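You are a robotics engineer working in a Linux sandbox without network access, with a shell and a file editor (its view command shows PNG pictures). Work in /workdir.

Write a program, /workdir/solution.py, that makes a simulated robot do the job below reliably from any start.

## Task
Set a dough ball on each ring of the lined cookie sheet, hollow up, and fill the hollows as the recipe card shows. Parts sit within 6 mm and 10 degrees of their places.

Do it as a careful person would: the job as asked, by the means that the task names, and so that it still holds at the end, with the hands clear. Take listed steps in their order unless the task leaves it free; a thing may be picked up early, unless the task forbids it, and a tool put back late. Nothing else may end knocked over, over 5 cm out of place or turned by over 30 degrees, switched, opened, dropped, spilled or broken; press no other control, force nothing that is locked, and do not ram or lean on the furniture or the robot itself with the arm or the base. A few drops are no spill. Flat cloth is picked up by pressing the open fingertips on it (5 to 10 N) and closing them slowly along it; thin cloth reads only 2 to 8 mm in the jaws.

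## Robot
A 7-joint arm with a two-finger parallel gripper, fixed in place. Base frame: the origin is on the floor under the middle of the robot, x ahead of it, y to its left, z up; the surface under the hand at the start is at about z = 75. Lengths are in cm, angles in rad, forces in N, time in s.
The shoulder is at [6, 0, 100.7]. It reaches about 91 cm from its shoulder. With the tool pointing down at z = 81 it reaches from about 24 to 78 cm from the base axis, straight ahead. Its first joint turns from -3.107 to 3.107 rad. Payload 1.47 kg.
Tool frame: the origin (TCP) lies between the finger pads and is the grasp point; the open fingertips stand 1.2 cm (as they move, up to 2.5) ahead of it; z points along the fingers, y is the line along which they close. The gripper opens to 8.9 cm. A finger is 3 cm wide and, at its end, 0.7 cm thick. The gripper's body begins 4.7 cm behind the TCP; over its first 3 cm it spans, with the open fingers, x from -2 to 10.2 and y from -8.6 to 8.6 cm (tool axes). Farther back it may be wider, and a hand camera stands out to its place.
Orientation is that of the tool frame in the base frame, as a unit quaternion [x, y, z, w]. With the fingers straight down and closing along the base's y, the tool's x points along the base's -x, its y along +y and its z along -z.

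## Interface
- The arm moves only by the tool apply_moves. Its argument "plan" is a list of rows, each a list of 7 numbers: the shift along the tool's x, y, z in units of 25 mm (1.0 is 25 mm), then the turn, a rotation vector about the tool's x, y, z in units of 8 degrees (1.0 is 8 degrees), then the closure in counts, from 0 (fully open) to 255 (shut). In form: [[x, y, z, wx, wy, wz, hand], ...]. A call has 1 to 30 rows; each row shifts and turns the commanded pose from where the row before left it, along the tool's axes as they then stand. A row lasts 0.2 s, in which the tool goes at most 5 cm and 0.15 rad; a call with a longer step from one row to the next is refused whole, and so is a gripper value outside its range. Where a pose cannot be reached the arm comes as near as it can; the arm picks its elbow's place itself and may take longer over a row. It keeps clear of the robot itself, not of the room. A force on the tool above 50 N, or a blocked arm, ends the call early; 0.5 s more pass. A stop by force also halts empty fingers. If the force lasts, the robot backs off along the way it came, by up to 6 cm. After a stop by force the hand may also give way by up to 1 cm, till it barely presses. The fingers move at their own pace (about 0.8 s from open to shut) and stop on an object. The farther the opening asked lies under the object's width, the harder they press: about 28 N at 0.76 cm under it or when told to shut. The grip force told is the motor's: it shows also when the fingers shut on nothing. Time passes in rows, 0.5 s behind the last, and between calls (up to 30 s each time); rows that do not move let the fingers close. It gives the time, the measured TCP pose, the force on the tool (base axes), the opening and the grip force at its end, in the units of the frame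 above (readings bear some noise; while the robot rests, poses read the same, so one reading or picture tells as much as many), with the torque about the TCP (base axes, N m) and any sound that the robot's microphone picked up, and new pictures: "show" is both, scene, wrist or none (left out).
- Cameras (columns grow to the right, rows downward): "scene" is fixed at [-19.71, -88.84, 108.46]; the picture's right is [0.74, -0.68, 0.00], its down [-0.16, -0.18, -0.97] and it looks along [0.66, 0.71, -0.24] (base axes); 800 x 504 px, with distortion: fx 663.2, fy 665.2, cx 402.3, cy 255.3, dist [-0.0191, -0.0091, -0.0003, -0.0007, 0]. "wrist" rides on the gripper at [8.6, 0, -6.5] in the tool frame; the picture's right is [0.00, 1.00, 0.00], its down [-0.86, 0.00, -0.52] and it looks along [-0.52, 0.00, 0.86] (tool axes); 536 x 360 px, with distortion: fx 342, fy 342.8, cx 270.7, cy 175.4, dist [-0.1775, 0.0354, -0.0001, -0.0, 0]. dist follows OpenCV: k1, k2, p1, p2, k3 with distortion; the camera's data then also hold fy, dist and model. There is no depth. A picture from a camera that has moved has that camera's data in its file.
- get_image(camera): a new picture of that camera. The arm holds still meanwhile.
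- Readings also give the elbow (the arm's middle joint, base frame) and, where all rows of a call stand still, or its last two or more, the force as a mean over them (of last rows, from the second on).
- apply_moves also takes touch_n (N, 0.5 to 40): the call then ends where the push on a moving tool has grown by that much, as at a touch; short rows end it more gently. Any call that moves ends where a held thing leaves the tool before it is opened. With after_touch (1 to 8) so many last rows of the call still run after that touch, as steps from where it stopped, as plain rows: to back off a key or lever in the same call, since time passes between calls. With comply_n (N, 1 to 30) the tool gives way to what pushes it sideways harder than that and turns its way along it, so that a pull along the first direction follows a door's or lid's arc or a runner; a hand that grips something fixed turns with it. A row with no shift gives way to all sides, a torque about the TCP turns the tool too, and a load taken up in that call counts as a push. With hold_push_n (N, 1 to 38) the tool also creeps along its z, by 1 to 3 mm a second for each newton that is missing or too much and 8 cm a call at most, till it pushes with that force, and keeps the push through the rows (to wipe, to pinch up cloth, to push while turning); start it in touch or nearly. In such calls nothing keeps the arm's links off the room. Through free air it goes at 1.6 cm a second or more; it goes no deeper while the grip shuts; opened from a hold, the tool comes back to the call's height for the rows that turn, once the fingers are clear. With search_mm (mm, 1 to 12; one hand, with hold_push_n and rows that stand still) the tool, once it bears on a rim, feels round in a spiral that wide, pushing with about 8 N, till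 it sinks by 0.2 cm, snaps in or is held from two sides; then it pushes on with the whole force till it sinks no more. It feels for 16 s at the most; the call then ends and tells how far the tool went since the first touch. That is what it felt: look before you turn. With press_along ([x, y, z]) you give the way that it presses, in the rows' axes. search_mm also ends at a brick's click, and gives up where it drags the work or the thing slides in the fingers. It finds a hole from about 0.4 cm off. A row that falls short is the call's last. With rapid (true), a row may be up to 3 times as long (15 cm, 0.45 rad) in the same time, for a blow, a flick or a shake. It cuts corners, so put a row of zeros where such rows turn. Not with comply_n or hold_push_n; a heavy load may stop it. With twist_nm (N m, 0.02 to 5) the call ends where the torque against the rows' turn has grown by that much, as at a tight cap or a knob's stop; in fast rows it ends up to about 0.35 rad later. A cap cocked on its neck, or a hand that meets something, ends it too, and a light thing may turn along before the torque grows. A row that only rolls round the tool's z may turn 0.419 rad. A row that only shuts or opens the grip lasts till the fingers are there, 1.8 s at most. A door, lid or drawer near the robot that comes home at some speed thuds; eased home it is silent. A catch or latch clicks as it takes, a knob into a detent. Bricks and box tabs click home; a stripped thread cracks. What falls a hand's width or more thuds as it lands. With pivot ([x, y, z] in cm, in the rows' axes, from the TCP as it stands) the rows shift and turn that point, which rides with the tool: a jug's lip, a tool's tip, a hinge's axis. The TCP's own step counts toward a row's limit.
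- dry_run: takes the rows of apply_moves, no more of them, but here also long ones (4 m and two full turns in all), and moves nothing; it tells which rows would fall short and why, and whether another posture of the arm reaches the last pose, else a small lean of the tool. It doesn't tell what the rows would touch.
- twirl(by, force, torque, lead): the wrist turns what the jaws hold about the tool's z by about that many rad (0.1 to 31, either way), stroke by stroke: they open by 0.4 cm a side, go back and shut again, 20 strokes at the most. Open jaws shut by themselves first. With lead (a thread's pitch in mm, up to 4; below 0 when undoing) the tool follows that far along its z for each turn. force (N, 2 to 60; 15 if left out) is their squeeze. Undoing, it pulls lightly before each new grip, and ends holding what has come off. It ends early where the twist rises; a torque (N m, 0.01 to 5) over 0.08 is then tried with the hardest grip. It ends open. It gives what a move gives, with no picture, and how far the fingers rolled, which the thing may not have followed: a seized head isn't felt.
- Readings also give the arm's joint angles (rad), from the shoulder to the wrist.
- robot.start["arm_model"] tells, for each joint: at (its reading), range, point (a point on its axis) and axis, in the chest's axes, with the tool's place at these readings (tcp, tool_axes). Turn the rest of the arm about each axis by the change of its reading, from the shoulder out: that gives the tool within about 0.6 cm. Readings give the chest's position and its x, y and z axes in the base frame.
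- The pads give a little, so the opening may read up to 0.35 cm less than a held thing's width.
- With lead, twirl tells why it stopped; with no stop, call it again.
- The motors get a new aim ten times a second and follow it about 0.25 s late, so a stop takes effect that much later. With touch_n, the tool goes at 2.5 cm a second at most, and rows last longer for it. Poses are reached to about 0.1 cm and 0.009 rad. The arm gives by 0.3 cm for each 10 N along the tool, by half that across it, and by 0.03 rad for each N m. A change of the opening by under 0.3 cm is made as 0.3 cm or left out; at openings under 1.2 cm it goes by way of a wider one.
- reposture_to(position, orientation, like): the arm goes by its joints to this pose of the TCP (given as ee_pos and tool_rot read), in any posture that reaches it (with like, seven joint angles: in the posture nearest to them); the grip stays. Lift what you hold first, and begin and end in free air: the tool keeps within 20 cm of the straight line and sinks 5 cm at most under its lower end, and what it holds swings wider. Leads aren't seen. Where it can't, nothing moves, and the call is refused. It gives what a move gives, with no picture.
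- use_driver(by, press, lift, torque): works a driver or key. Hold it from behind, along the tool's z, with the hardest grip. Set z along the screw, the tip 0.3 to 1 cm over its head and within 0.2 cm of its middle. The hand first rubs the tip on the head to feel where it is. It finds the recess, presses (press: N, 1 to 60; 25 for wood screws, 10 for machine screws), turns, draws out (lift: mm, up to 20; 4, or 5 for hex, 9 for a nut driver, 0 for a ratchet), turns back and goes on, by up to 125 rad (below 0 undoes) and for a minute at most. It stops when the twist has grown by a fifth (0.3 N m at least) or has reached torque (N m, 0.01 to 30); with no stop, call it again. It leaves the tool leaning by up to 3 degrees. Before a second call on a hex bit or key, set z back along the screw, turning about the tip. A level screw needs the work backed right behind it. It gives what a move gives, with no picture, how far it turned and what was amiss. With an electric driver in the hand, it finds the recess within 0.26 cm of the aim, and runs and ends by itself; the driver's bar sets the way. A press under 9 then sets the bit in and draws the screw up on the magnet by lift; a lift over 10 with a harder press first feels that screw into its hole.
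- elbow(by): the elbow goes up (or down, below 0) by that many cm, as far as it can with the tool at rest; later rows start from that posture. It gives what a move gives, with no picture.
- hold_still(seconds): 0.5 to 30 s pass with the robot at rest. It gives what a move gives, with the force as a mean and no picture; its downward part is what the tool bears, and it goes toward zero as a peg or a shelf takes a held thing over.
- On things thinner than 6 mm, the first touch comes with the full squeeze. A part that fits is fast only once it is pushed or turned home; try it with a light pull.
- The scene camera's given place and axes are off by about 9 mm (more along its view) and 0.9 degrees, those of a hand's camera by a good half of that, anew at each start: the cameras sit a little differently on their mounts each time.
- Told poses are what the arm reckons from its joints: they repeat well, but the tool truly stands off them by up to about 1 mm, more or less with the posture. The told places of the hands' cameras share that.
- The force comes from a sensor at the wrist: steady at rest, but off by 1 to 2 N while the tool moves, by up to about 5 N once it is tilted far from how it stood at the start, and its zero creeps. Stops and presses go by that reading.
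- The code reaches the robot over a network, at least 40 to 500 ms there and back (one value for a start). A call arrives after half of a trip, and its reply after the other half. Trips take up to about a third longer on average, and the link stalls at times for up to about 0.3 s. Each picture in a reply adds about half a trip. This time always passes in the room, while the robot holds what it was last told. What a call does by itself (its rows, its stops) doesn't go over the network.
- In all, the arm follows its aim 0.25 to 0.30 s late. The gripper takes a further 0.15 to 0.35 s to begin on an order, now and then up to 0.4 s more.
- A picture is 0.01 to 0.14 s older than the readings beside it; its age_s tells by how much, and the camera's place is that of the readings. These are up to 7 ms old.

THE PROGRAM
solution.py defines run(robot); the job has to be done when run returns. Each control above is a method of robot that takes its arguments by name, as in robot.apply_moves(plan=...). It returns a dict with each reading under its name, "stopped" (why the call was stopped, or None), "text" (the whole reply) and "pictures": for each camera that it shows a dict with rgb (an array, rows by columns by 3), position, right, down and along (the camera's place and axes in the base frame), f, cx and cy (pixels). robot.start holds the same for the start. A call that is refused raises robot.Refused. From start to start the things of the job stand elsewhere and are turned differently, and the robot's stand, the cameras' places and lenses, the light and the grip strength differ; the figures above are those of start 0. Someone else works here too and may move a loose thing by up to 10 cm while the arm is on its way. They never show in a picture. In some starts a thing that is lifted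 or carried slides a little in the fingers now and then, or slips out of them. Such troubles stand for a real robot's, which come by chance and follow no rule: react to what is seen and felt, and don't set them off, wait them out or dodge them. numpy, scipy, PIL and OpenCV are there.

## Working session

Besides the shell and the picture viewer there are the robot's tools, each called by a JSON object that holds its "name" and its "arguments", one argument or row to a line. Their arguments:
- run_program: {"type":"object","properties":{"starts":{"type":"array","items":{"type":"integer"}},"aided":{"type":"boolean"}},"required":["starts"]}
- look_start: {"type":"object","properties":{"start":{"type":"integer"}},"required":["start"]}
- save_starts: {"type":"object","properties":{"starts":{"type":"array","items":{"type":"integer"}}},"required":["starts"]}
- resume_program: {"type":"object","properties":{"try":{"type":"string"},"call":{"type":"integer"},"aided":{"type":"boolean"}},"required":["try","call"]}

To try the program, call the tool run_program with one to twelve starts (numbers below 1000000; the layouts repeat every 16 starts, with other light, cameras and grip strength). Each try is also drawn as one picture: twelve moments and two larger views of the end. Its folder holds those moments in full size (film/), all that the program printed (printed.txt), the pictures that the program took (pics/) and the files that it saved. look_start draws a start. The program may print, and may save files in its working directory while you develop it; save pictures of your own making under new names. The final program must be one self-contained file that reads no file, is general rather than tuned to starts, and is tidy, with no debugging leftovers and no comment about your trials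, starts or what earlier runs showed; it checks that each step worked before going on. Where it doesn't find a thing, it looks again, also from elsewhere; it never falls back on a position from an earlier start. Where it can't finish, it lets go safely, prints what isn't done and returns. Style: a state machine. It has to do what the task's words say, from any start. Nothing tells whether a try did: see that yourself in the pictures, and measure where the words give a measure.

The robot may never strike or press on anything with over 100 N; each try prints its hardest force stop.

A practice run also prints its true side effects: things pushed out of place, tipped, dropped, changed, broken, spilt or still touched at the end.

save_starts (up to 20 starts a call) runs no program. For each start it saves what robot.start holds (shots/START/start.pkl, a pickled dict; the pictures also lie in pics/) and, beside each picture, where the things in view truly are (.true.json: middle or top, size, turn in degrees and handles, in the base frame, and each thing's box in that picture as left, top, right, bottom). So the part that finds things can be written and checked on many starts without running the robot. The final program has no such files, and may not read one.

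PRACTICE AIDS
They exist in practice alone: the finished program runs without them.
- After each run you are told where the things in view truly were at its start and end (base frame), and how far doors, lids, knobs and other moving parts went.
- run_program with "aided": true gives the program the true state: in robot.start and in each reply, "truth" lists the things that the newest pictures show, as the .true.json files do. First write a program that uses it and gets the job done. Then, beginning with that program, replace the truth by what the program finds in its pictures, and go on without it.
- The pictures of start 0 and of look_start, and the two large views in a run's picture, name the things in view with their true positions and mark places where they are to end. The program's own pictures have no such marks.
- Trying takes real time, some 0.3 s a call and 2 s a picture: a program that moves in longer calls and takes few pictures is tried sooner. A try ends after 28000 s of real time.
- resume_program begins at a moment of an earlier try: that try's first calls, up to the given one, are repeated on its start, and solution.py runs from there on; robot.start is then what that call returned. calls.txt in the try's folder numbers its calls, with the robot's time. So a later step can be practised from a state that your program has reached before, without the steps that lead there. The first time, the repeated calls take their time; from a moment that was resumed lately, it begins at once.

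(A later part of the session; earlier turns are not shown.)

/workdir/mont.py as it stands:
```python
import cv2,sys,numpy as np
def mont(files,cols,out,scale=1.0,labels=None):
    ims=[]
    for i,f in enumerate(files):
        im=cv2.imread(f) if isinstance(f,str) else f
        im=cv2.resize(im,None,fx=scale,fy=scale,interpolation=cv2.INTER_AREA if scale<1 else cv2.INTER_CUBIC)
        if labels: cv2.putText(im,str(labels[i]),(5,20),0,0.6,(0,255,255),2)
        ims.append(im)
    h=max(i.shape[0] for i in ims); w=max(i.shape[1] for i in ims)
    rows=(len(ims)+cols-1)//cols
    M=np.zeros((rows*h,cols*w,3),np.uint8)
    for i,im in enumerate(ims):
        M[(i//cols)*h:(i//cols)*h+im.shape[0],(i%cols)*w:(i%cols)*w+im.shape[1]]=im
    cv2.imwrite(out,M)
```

View /workdir/runs/003_start0/film.png

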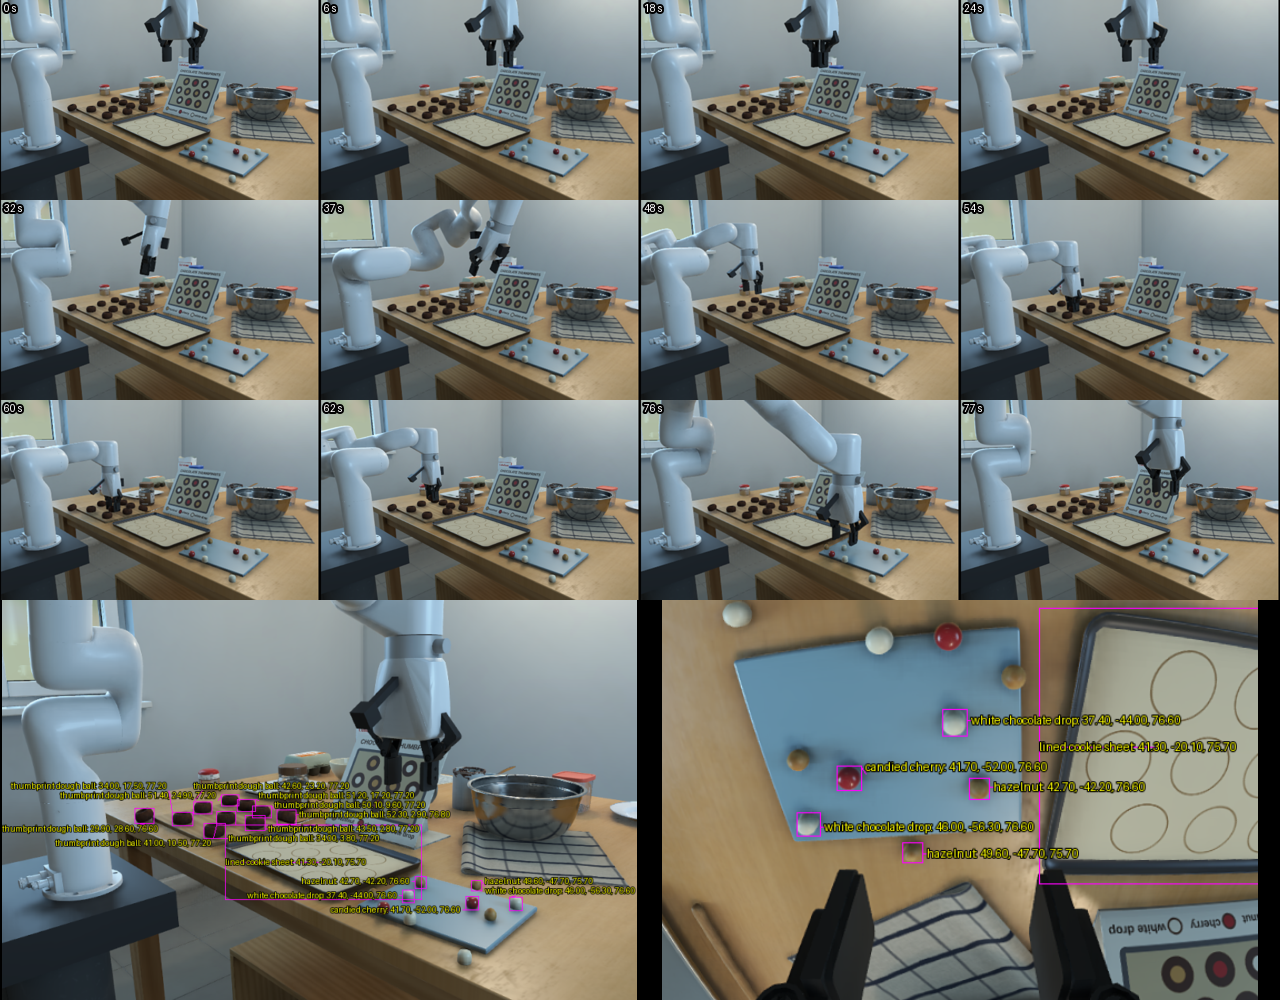

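```bash
cd /workdir; python3 -c "
from mont import *
import glob
f=sorted(glob.glob('runs/003_start0/pics/*_wrist.png'))[1:]
mont(f[:9],3,'v/a.png',1,[x[-13:-10] for x in f[:9]])
mont(f[9:18],3,'v/b.png',1,[x[-13:-10] for x in f[9:18]])
"
```

```text
(no output)
```

View /workdir/v/a.png

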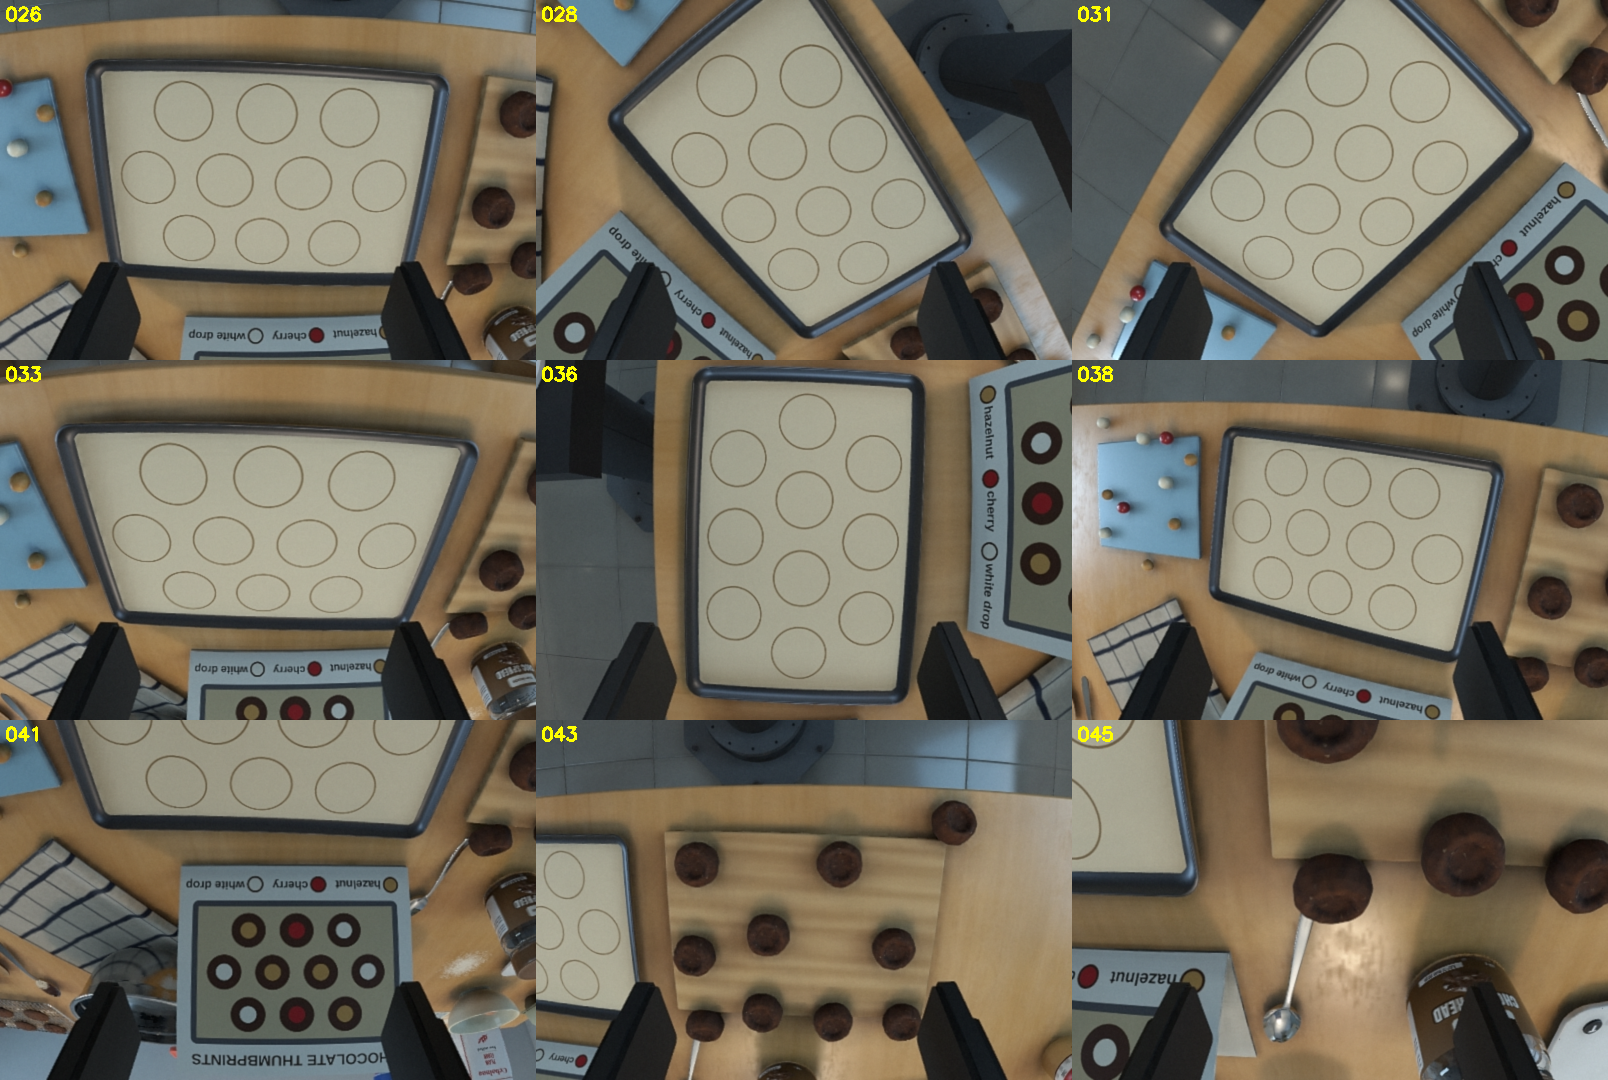

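View /workdir/v/b.png

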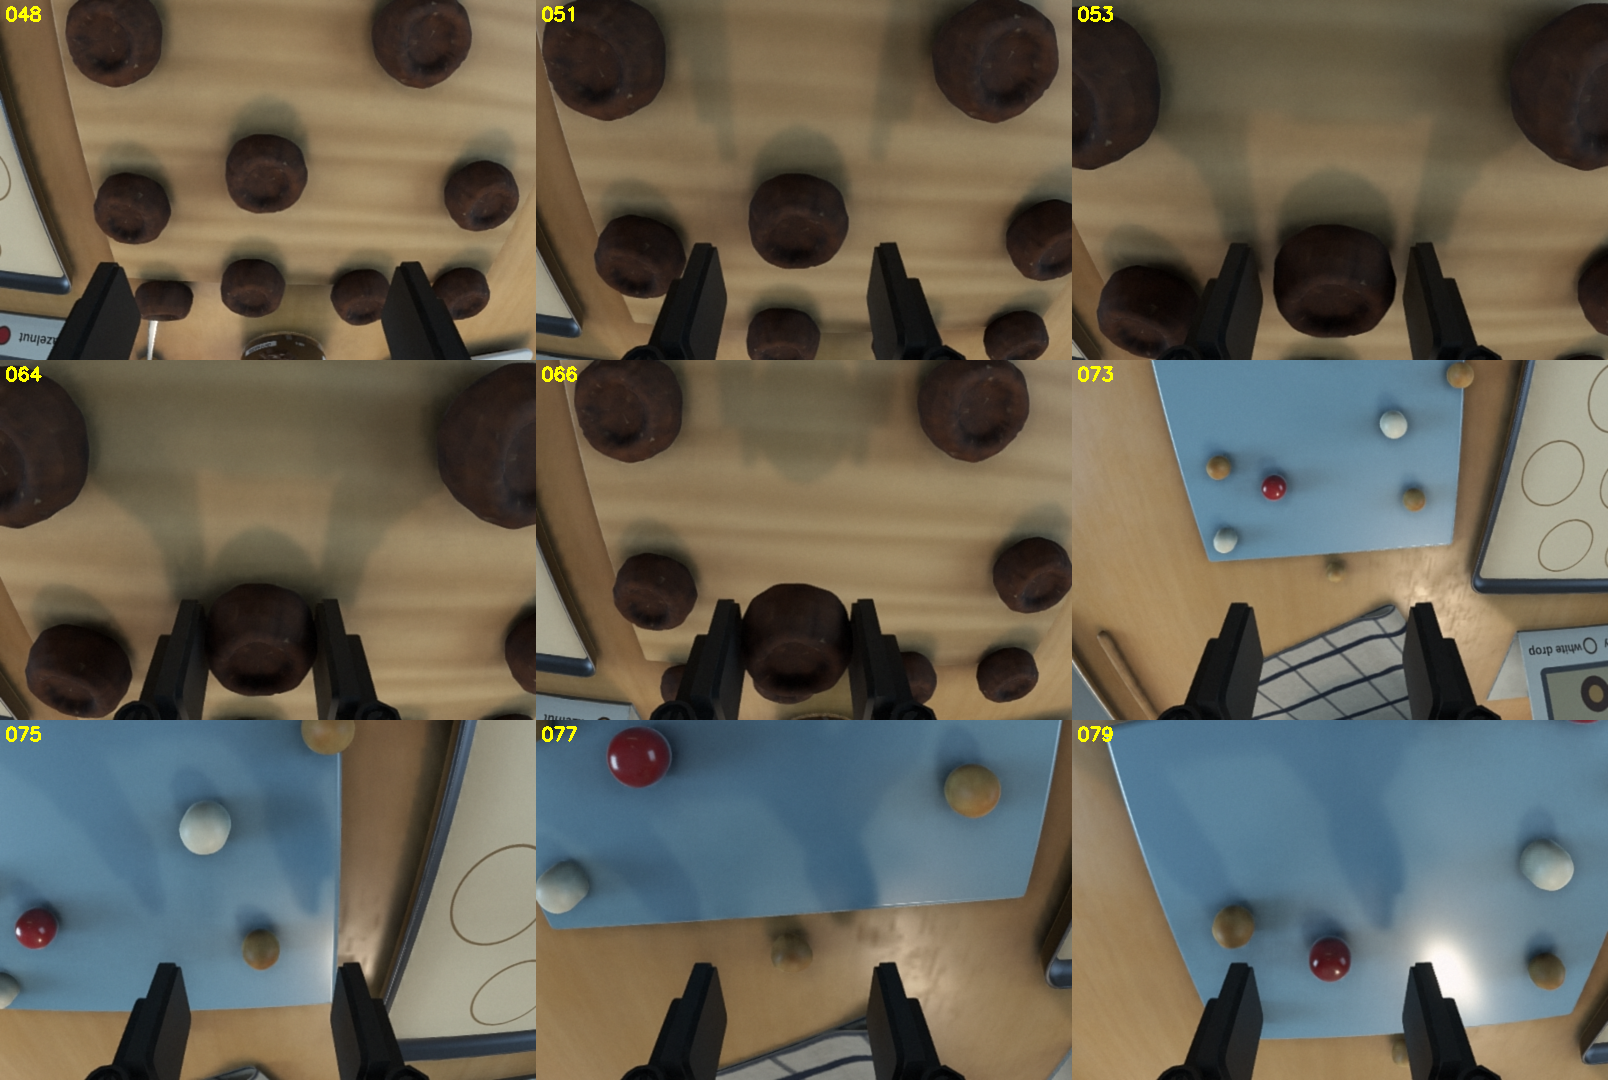

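```bash
cd /workdir; cat > t.py <<'E'
import pickle,cv2,numpy as np
from mont import mont
L=pickle.load(open('runs/003_start0/log.pkl','rb'))
for i,(tag,pic,p,R,g,tr) in enumerate(L):
    th=tr['things'] if isinstance(tr,dict) else tr
    print(i,tag,len(th),pic['age_s'],[t['name'][:3] for t in th])
th=L[14][5]; print(th if not isinstance(th,dict) else th)
def crop(i,x,y,r=40,gam=1):
    im=L[i][1]['rgb'][:,:,::-1]; c=cv2.getRectSubPix(np.ascontiguousarray(im),(2*r,2*r),(x,y)); c=(255*(c/255.)**gam).astype(np.uint8)
    return cv2.resize(c,(320,320),interpolation=cv2.INTER_CUBIC)
mont([crop(16,205,108),crop(16,260,228),crop(16,36,208),crop(17,104,38),crop(17,436,70),crop(17,255,230),crop(17,27,165),crop(18,474,145),crop(18,160,205),crop(9,265,172,55,.5),crop(10,262,220,65,.5),crop(10,458,60,75,.5),crop(8,260,168,55,.5),crop(11,262,280,75,.5),crop(13,262,280,75,.5)],5,'v/a.png')
E
python3 t.py
```

```text
0 sheet 16 0.02 ['lin', 'thu', 'thu', 'thu', 'thu', 'thu', 'thu', 'thu', 'thu', 'thu', 'thu', 'haz', 'can', 'whi', 'whi', 'haz']
1 sheet 16 0.045 ['lin', 'thu', 'thu', 'thu', 'thu', 'thu', 'thu', 'thu', 'thu', 'thu', 'thu', 'haz', 'can', 'whi', 'whi', 'haz']
2 sheet 16 0.022 ['lin', 'thu', 'thu', 'thu', 'thu', 'thu', 'thu', 'thu', 'thu', 'thu', 'thu', 'haz', 'can', 'whi', 'whi', 'haz']
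3 sheet 16 0.047 ['lin', 'thu', 'thu', 'thu', 'thu', 'thu', 'thu', 'thu', 'thu', 'thu', 'thu', 'haz', 'can', 'whi', 'whi', 'haz']
4 sheet 16 0.047 ['lin', 'thu', 'thu', 'thu', 'thu', 'thu', 'thu', 'thu', 'thu', 'thu', 'thu', 'haz', 'can', 'whi', 'whi', 'haz']
5 sheet 16 0.038 ['lin', 'thu', 'thu', 'thu', 'thu', 'thu', 'thu', 'thu', 'thu', 'thu', 'thu', 'haz', 'can', 'whi', 'whi', 'haz']
6 card 16 0.029 ['lin', 'thu', 'thu', 'thu', 'thu', 'thu', 'thu', 'thu', 'thu', 'thu', 'thu', 'haz', 'can', 'whi', 'whi', 'haz']
7 dough 16 0.03 ['lin', 'thu', 'thu', 'thu', 'thu', 'thu', 'thu', 'thu', 'thu', 'thu', 'thu', 'haz', 'can', 'whi', 'whi', 'haz']
8 tilted 16 0.032 ['lin', 'thu', 'thu', 'thu', 'thu', 'thu', 'thu', 'thu', 'thu', 'thu', 'thu', 'haz', 'can', 'whi', 'whi', 'haz']
9 ball 16 0.024 ['lin', 'thu', 'thu', 'thu', 'thu', 'thu', 'thu', 'thu', 'thu', 'thu', 'thu', 'haz', 'can', 'whi', 'whi', 'haz']
10 ball 16 0.038 ['lin', 'thu', 'thu', 'thu', 'thu', 'thu', 'thu', 'thu', 'thu', 'thu', 'thu', 'haz', 'can', 'whi', 'whi', 'haz']
11 ball 16 0.048 ['lin', 'thu', 'thu', 'thu', 'thu', 'thu', 'thu', 'thu', 'thu', 'thu', 'thu', 'haz', 'can', 'whi', 'whi', 'haz']
12 held 16 0.025 ['lin', 'thu', 'thu', 'thu', 'thu', 'thu', 'thu', 'thu', 'thu', 'thu', 'thu', 'haz', 'can', 'whi', 'whi', 'haz']
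13 held 16 0.028 ['lin', 'thu', 'thu', 'thu', 'thu', 'thu', 'thu', 'thu', 'thu', 'thu', 'thu', 'haz', 'can', 'whi', 'whi', 'haz']
14 held 16 0.114 ['lin', 'thu', 'thu', 'thu', 'thu', 'thu', 'thu', 'thu', 'thu', 'thu', 'thu', 'haz', 'can', 'whi', 'whi', 'haz']
15 fill 16 0.017 ['lin', 'thu', 'thu', 'thu', 'thu', 'thu', 'thu', 'thu', 'thu', 'thu', 'thu', 'haz', 'can', 'whi', 'whi', 'haz']
16 fill 16 0.032 ['lin', 'thu', 'thu', 'thu', 'thu', 'thu', 'thu', 'thu', 'thu', 'thu', 'thu', 'haz', 'can', 'whi', 'whi', 'haz']
17 fill 16 0.048 ['lin', 'thu', 'thu', 'thu', 'thu', 'thu', 'thu', 'thu', 'thu', 'thu', 'thu', 'haz', 'can', 'whi', 'whi', 'haz']
18 fill 16 0.023 ['lin', 'thu', 'thu', 'thu', 'thu', 'thu', 'thu', 'thu', 'thu', 'thu', 'thu', 'haz', 'can', 'whi', 'whi', 'haz']
19 fill 16 0.015 ['lin', 'thu', 'thu', 'thu', 'thu', 'thu', 'thu', 'thu', 'thu', 'thu', 'thu', 'haz', 'can', 'whi', 'whi', 'haz']
[{'name': 'lined cookie sheet', 'centre': [41.3, -20.1, 75.7], 'size': [32.0, 22.0, 1.4], 'yaw': -92.0, 'tilt': 0, 'foot_top_z': [75.0, 76.4]}, {'name': 'thumbprint dough ball', 'centre': [29.9, 28.6, 76.6], 'size': [4.3, 4.3, 2.4], 'yaw': 84.0, 'tilt': 19, 'foot_top_z': [74.7, 78.6]}, {'name': 'thumbprint dough ball', 'centre': [51.4, 24.9, 77.2], 'size': [4.3, 4.3, 2.4], 'yaw': -172.0, 'tilt': 0, 'foot_top_z': [76.0, 78.4]}, {'name': 'thumbprint dough ball', 'centre': [52.3, 2.9, 76.8], 'size': [4.3, 4.3, 2.4], 'yaw': -88.0, 'tilt': 26, 'foot_top_z': [74.6, 79.0]}, {'name': 'thumbprint dough ball', 'centre': [42.6, 23.2, 77.2], 'size': [4.3, 4.3, 2.4], 'yaw': -33.0, 'tilt': 0, 'foot_top_z': [76.0, 78.4]}, {'name': 'thumbprint dough ball', 'centre': [34.0, 3.8, 77.2], 'size': [4.3, 4.3, 2.4], 'yaw': 96.0, 'tilt': 0, 'foot_top_z': [76.0, 78.4]}, {'name': 'thumbprint dough ball',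 'centre': [50.1, 9.6, 77.2], 'size': [4.3, 4.3, 2.4], 'yaw': -74.0, 'tilt': 0, 'foot_top_z': [76.0, 78.4]}, {'name': 'thumbprint dough ball', 'centre': [41.1, 10.4, 82.4], 'size': [4.3, 4.3, 2.4], 'yaw': -169.0, 'tilt': 0, 'foot_top_z': [81.1, 83.6]}, {'name': 'thumbprint dough ball', 'centre': [51.2, 17.2, 77.2], 'size': [4.3, 4.3, 2.4], 'yaw': -10.0, 'tilt': 0, 'foot_top_z': [76.0, 78.4]}, {'name': 'thumbprint dough ball', 'centre': [43.5, 2.8, 77.2], 'size': [4.3, 4.3, 2.4], 'yaw': 47.0, 'tilt': 0, 'foot_top_z': [76.0, 78.4]}, {'name': 'thumbprint dough ball', 'centre': [34.0, 17.5, 77.2], 'size': [4.3, 4.3, 2.4], 'yaw': -125.0, 'tilt': 0, 'foot_top_z': [76.0, 78.4]}, {'name': 'hazelnut', 'centre': [42.7, -42.2, 76.6], 'size': [1.6, 1.5, 1.7], 'yaw': -172.0, 'tilt': 0, 'foot_top_z': [75.8, 77.5]}, {'name': 'candied cherry', 'centre': [41.7, -52.0, 76.6], 'size': [1.8, 1.7, 1.6], 'yaw': -68.0, 'tilt': 0, 'foot_top_z': [75.8, 77.4]}, {'name': 'white chocolate drop', 'centre': [46.0, -56.3, 76.6], 'size': [1.7, 1.6, 1.5], 'yaw': -74.0, 'tilt': 0, 'foot_top_z': [75.8, 77.3]}, {'name': 'white chocolate drop', 'centre': [37.4, -44.0, 76.6], 'size': [1.7, 1.6, 1.5], 'yaw': -122.0, 'tilt': 0, 'foot_top_z': [75.8, 77.3]}, {'name': 'hazelnut', 'centre': [49.6, -47.7, 75.7], 'size': [1.6, 1.5, 1.7], 'yaw': 145.0, 'tilt': 97, 'foot_top_z': [74.5, 76.9]}]
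```

View /workdir/v/a.png

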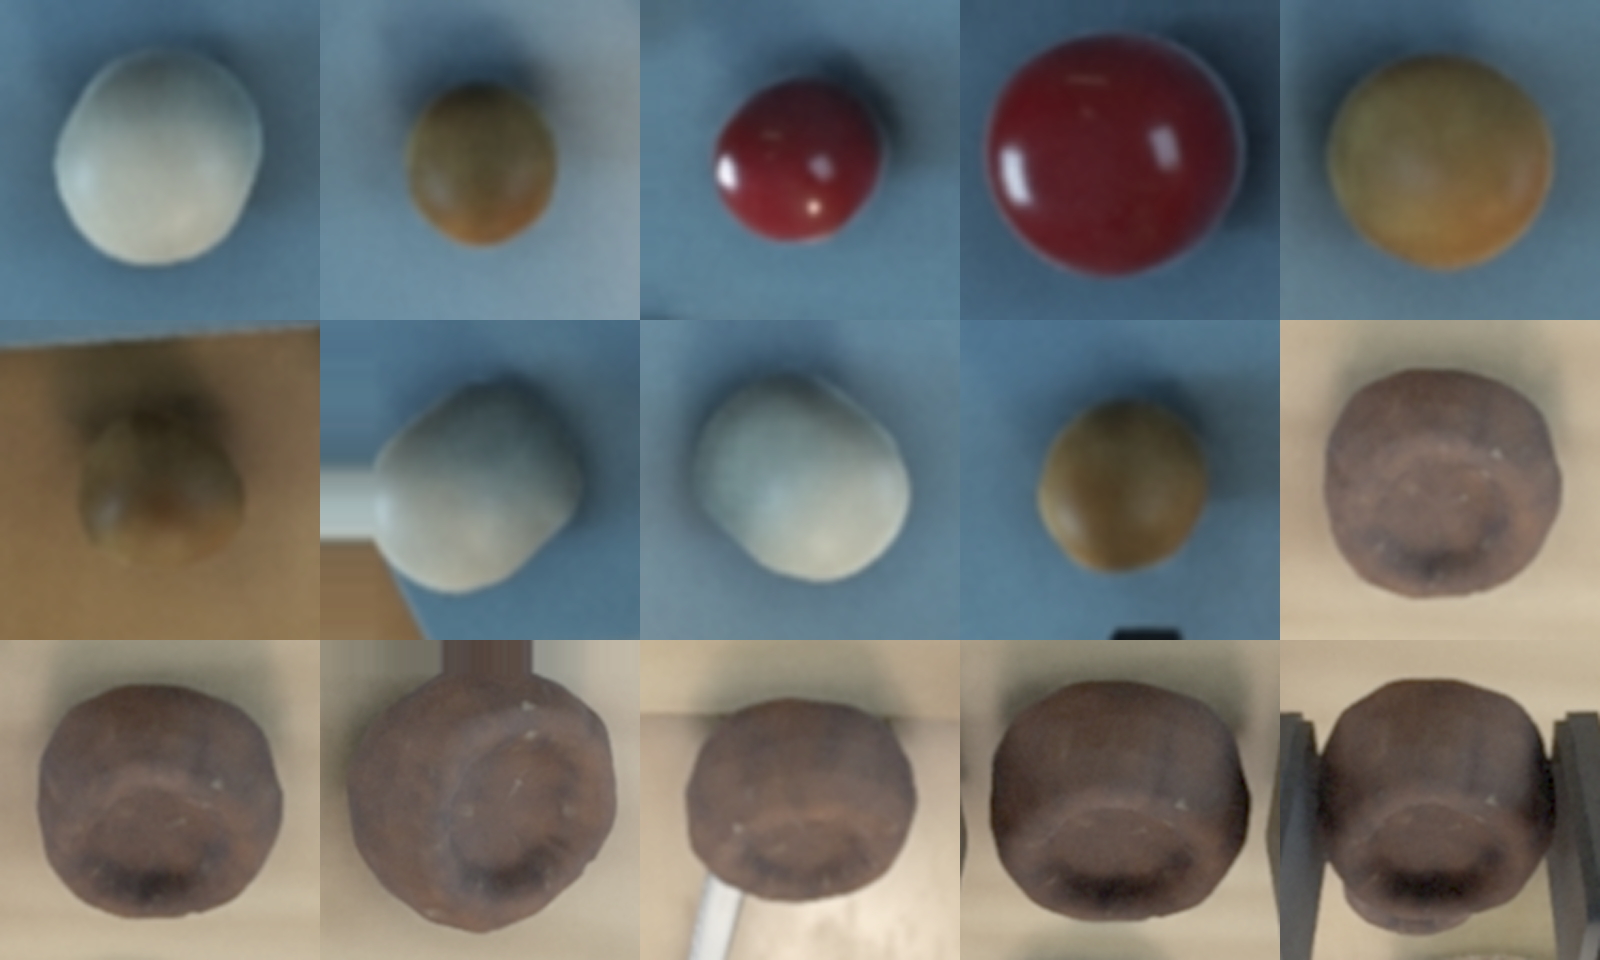

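```bash
cd /workdir; cat > t.py <<'E'
import pickle,cv2,numpy as np
from scipy.spatial.transform import Rotation as Rot
from scipy.optimize import least_squares
from scipy import ndimage as ndi
from mont import mont
L=pickle.load(open('runs/003_start0/log.pkl','rb'))
class View:
    def __init__(s,p,m=np.zeros(6)):
        s.p=p; s.set(m); s.K=np.array([[p['f'],0,p['cx']],[0,p['fy'],p['cy']],[0,0,1]]); s.d=np.array(p['dist'],float)
    def set(s,m):
        R=Rot.from_matrix(np.array([s.p['right'],s.p['down'],s.p['along']]).T).as_matrix()
        s.pos=s.p['position']+R@m[:3]; s.R=R@Rot.from_rotvec(m[3:6]).as_matrix()
    def proj(s,P):
        q=(P-s.pos)@s.R; x=q[...,0]/q[...,2]; y=q[...,1]/q[...,2]; r=x*x+y*y
        k1,k2,p1,p2,k3=s.d; g=1+r*(k1+r*(k2+r*k3))
        return np.stack([(x*g+2*p1*x*y+p2*(r+2*x*x))*s.K[0,0]+s.K[0,2],(y*g+p1*(r+2*y*y)+2*p2*x*y)*s.K[1,1]+s.K[1,2]],-1)
    def back(s,px,z,f=1,c=(0,0)):
        K=s.K.copy(); K[0,0]*=f; K[1,1]*=f; K[0,2]+=c[0]; K[1,2]+=c[1]
        n=cv2.undistortPointsIter(px.reshape(-1,1,2).astype(float),K,s.d,None,None,(3,20,1e-9))[:,0]
        d=np.c_[n,np.ones(len(n))]@s.R.T
        return s.pos+d*((z-s.pos[2])/d[:,2])[:,None]
obs=[];V=[]
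for i in range(6):
    v=View(L[i][1]); V.append(v)
    res=0.15
    gx,gy=np.meshgrid(np.arange(20,62,res),np.arange(-42,2,res),indexing='ij')
    px=v.proj(np.stack([gx,gy,gx*0+75.2],-1)).astype(np.float32)
    g=v.p['rgb'].astype(np.float32)[:,:,1:].mean(2)
    cl=cv2.morphologyEx(g,cv2.MORPH_CLOSE,np.ones((7,7)));ln=(cl-g)/(cl+10)
    o=cv2.remap(ln,px[...,0],px[...,1],1)
    yy,xx=np.mgrid[-22:23,-22:23]*res; rr=np.hypot(xx,yy)
    k=np.exp(-((rr-2.5)/.15)**2); k/=k.sum(); k2=(rr<3.2)*1.; k-=k2/k2.sum()
    sc=cv2.filter2D(np.minimum(o,.2),-1,k)
    pk=np.argwhere((sc==ndi.maximum_filter(sc,15))); pk=pk[np.argsort(-sc[tuple(pk.T)])][:12]
    print(np.round(sc[tuple(pk.T)],3))
    for a,b in pk[:10]:
        c=np.array([gx[a,b],gy[a,b]]); an=np.linspace(0,2*np.pi,24,endpoint=False); r=np.arange(2.1,2.9,.04)
        P=np.concatenate([c+r[None,:,None]*np.stack([np.cos(an),np.sin(an)],-1)[:,None],np.full((24,len(r),1),75.2)],-1)
        q=v.proj(P); w=cv2.remap(ln,q[...,0].astype(np.float32),q[...,1].astype(np.float32),1)
        w=np.maximum(w-.4*w.max(1,keepdims=True),0); ok=w.max(1)>.03
        obs.append((i,c,((q*w[...,None]).sum(1)/(w.sum(1)[:,None]+1e-9))[ok]))
C=np.array([c for i,c,_ in obs if i==0])
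def res(x,free):
    out=[]
    for v in V: v.set(x[:6])
    for i,c,q in obs:
        j=np.argmin(np.linalg.norm(C-c,axis=1))
        out.append(np.linalg.norm(V[i].back(q,x[6],1+x[8]*free,x[9:11]*free)[:,:2]-x[11:].reshape(-1,2)[j],axis=1)-x[7])
    return np.concatenate(out)
for free in (0,1):
    r=least_squares(res,np.r_[np.zeros(6),75.2,2.5,0,0,0,C.ravel()],args=(free,),loss='soft_l1',f_scale=.03)
    print(np.round(r.x[:11],4),r.fun.std())
    c=r.x[11:].reshape(-1,2); print(c.mean(0)); c=c-c.mean(0); u=np.linalg.svd(c)[2]; print(np.degrees(np.arctan2(u[0,1],u[0,0]))); print(np.round(c@u.T,2).tolist())
    for i,(tag,pic,p,R,g,tr) in enumerate(L[:3]): print(R.T@(pic['position']-p), (R.T@np.array([pic['right'],pic['down'],pic['along']]).T).round(3).tolist())
E
python3 t.py
```

```text
[0.076 0.073 0.073 0.071 0.07  0.07  0.067 0.065 0.064 0.059 0.046 0.037]
[0.077 0.074 0.073 0.072 0.072 0.07  0.07  0.068 0.067 0.064 0.048 0.043]
[0.079 0.077 0.077 0.074 0.073 0.07  0.069 0.067 0.067 0.066 0.045 0.041]
[0.066 0.065 0.064 0.063 0.06  0.059 0.058 0.054 0.054 0.053 0.048 0.046]
[0.091 0.087 0.085 0.085 0.084 0.08  0.08  0.076 0.075 0.072 0.044 0.039]
[0.083 0.083 0.082 0.08  0.08  0.078 0.078 0.076 0.075 0.073 0.051 0.043]
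[ 7.48600e-01 -5.19700e-01 -2.91000e-02 -1.70000e-03 -5.20000e-03
  1.16000e-02  7.55514e+01  2.59290e+00  9.14800e-01 -6.76540e+00
 -1.22470e+00] 0.04042776758530488
[ 41.31920114 -20.07685072]
-92.90904625232122
[[-7.27, 6.31], [-7.3, -6.29], [-10.92, 0.01], [-3.65, 0.0], [0.0, 6.31], [7.31, 6.31], [3.63, -0.01], [-0.02, -6.31], [7.28, -6.32], [10.95, -0.01]]
[ 8.61449992 -0.03041994 -6.45334531] [[0.004, -0.856, -0.518], [1.0, 0.003, 0.002], [0.0, -0.518, 0.856]]
[ 8.6289939  -0.05010437 -6.42894656] [[0.002, -0.856, -0.516], [1.0, 0.002, 0.001], [0.0, -0.516, 0.856]]
[ 8.61442058e+00  6.86546480e-03 -6.45816622e+00] [[0.002, -0.855, -0.519], [1.0, 0.002, 0.001], [0.0, -0.519, 0.855]]
[ 8.07800e-01 -4.69700e-01 -1.77800e-01 -1.63000e-02  1.14000e-02
  8.70000e-03  7.55469e+01  2.56380e+00  1.49000e-02  6.53740e+00
  5.54740e+00] 0.039088323124333635
[ 41.31448947 -20.07664115]
-92.76524159918709
[[-7.2, 6.25], [-7.22, -6.23], [-10.81, 0.01], [-3.61, 0.01], [0.01, 6.25], [7.23, 6.23], [3.6, -0.0], [-0.02, -6.24], [7.2, -6.24], [10.82, -0.02]]
[ 8.61449992 -0.03041994 -6.45334531] [[0.004, -0.856, -0.518], [1.0, 0.003, 0.002], [0.0, -0.518, 0.856]]
[ 8.6289939  -0.05010437 -6.42894656] [[0.002, -0.856, -0.516], [1.0, 0.002, 0.001], [0.0, -0.516, 0.856]]
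[ 8.61442058e+00  6.86546480e-03 -6.45816622e+00] [[0.002, -0.855, -0.519], [1.0, 0.002, 0.001], [0.0, -0.519, 0.855]]
```

```bash
cd /workdir; cat >> t.py <<'E'
print('per view')
def lattice(s): 
    return np.array([[x*s,y*s*np.sqrt(3)/2] for y,xs in ((-1,(-1,0,1)),(0,(-1.5,-.5,.5,1.5)),(1,(-1,0,1))) for x in xs])
a=np.radians(-92); Rz=np.array([[np.cos(a),-np.sin(a)],[np.sin(a),np.cos(a)]])
for sp in (7.2,7.3,7.4):
  CC=lattice(sp)@Rz.T+[41.3,-20.1]
  for k in range(6):
    def r1(x):
        V[k].set(x[:6]); out=[]
        for i,c,q in obs:
            if i!=k: continue
            j=np.argmin(np.linalg.norm(CC-c,axis=1))
            out.append(np.linalg.norm(V[i].back(q,75.2)[:,:2]-CC[j],axis=1)-x[6])
        return np.concatenate(out)
    r=least_squares(r1,np.r_[np.zeros(6),2.5]); print(sp,k,np.round(r.x,4),r.fun.std().round(4))
E
python3 t.py | sed -n '/per view/,$p'
```

```text
per view
7.2 0 [ 2.696e-01 -7.028e-01  7.027e-01 -2.400e-03  1.010e-02 -3.200e-03
  2.562e+00] 0.0061
7.2 1 [ 3.2320e-01 -5.5580e-01  6.7960e-01  4.0000e-04  7.8000e-03 -4.5000e-03
  2.5622e+00] 0.0052
7.2 2 [ 1.7480e-01 -6.3590e-01  6.6430e-01 -9.0000e-04  1.0900e-02 -1.7000e-03
  2.5615e+00] 0.0061
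7.2 3 [ 2.2200e-01 -7.4420e-01  5.6150e-01 -1.3000e-03  9.3000e-03 -3.2000e-03
  2.5603e+00] 0.0103
7.2 4 [ 0.2968 -0.5916  0.6096 -0.0051  0.0095 -0.0036  2.5614] 0.0058
7.2 5 [ 0.3219 -0.7106  0.7346 -0.0048  0.0065 -0.0046  2.5609] 0.0068
7.3 0 [ 2.7400e-01 -7.1250e-01  2.6930e-01 -2.4000e-03  1.0100e-02 -3.2000e-03
  2.5975e+00] 0.0062
7.3 1 [ 3.2730e-01 -5.6510e-01  2.4430e-01  4.0000e-04  7.8000e-03 -4.5000e-03
  2.5978e+00] 0.0053
7.3 2 [ 1.773e-01 -6.451e-01  2.308e-01 -9.000e-04  1.090e-02 -1.700e-03
  2.597e+00] 0.0062
7.3 3 [ 2.2510e-01 -7.5380e-01  1.5370e-01 -1.3000e-03  9.3000e-03 -3.2000e-03
  2.5959e+00] 0.0105
7.3 4 [ 0.298  -0.5986  0.1764 -0.0051  0.0095 -0.0036  2.597 ] 0.0059
7.3 5 [ 0.3263 -0.7182  0.2153 -0.0048  0.0065 -0.0046  2.5964] 0.0069
7.4 0 [ 2.7840e-01 -7.2210e-01 -1.6410e-01 -2.4000e-03  1.0100e-02 -3.2000e-03
  2.6331e+00] 0.0063
7.4 1 [ 3.3140e-01 -5.7430e-01 -1.9100e-01  4.0000e-04  7.8000e-03 -4.5000e-03
  2.6334e+00] 0.0054
7.4 2 [ 1.7980e-01 -6.5420e-01 -2.0260e-01 -9.0000e-04  1.0900e-02 -1.7000e-03
  2.6326e+00] 0.0063
7.4 3 [ 2.2820e-01 -7.6340e-01 -2.5410e-01 -1.3000e-03  9.3000e-03 -3.2000e-03
  2.6315e+00] 0.0106
7.4 4 [ 0.2992 -0.6055 -0.2568 -0.0051  0.0095 -0.0036  2.6326] 0.0059
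7.4 5 [ 0.3307 -0.7257 -0.3041 -0.0048  0.0065 -0.0046  2.632 ] 0.007
```

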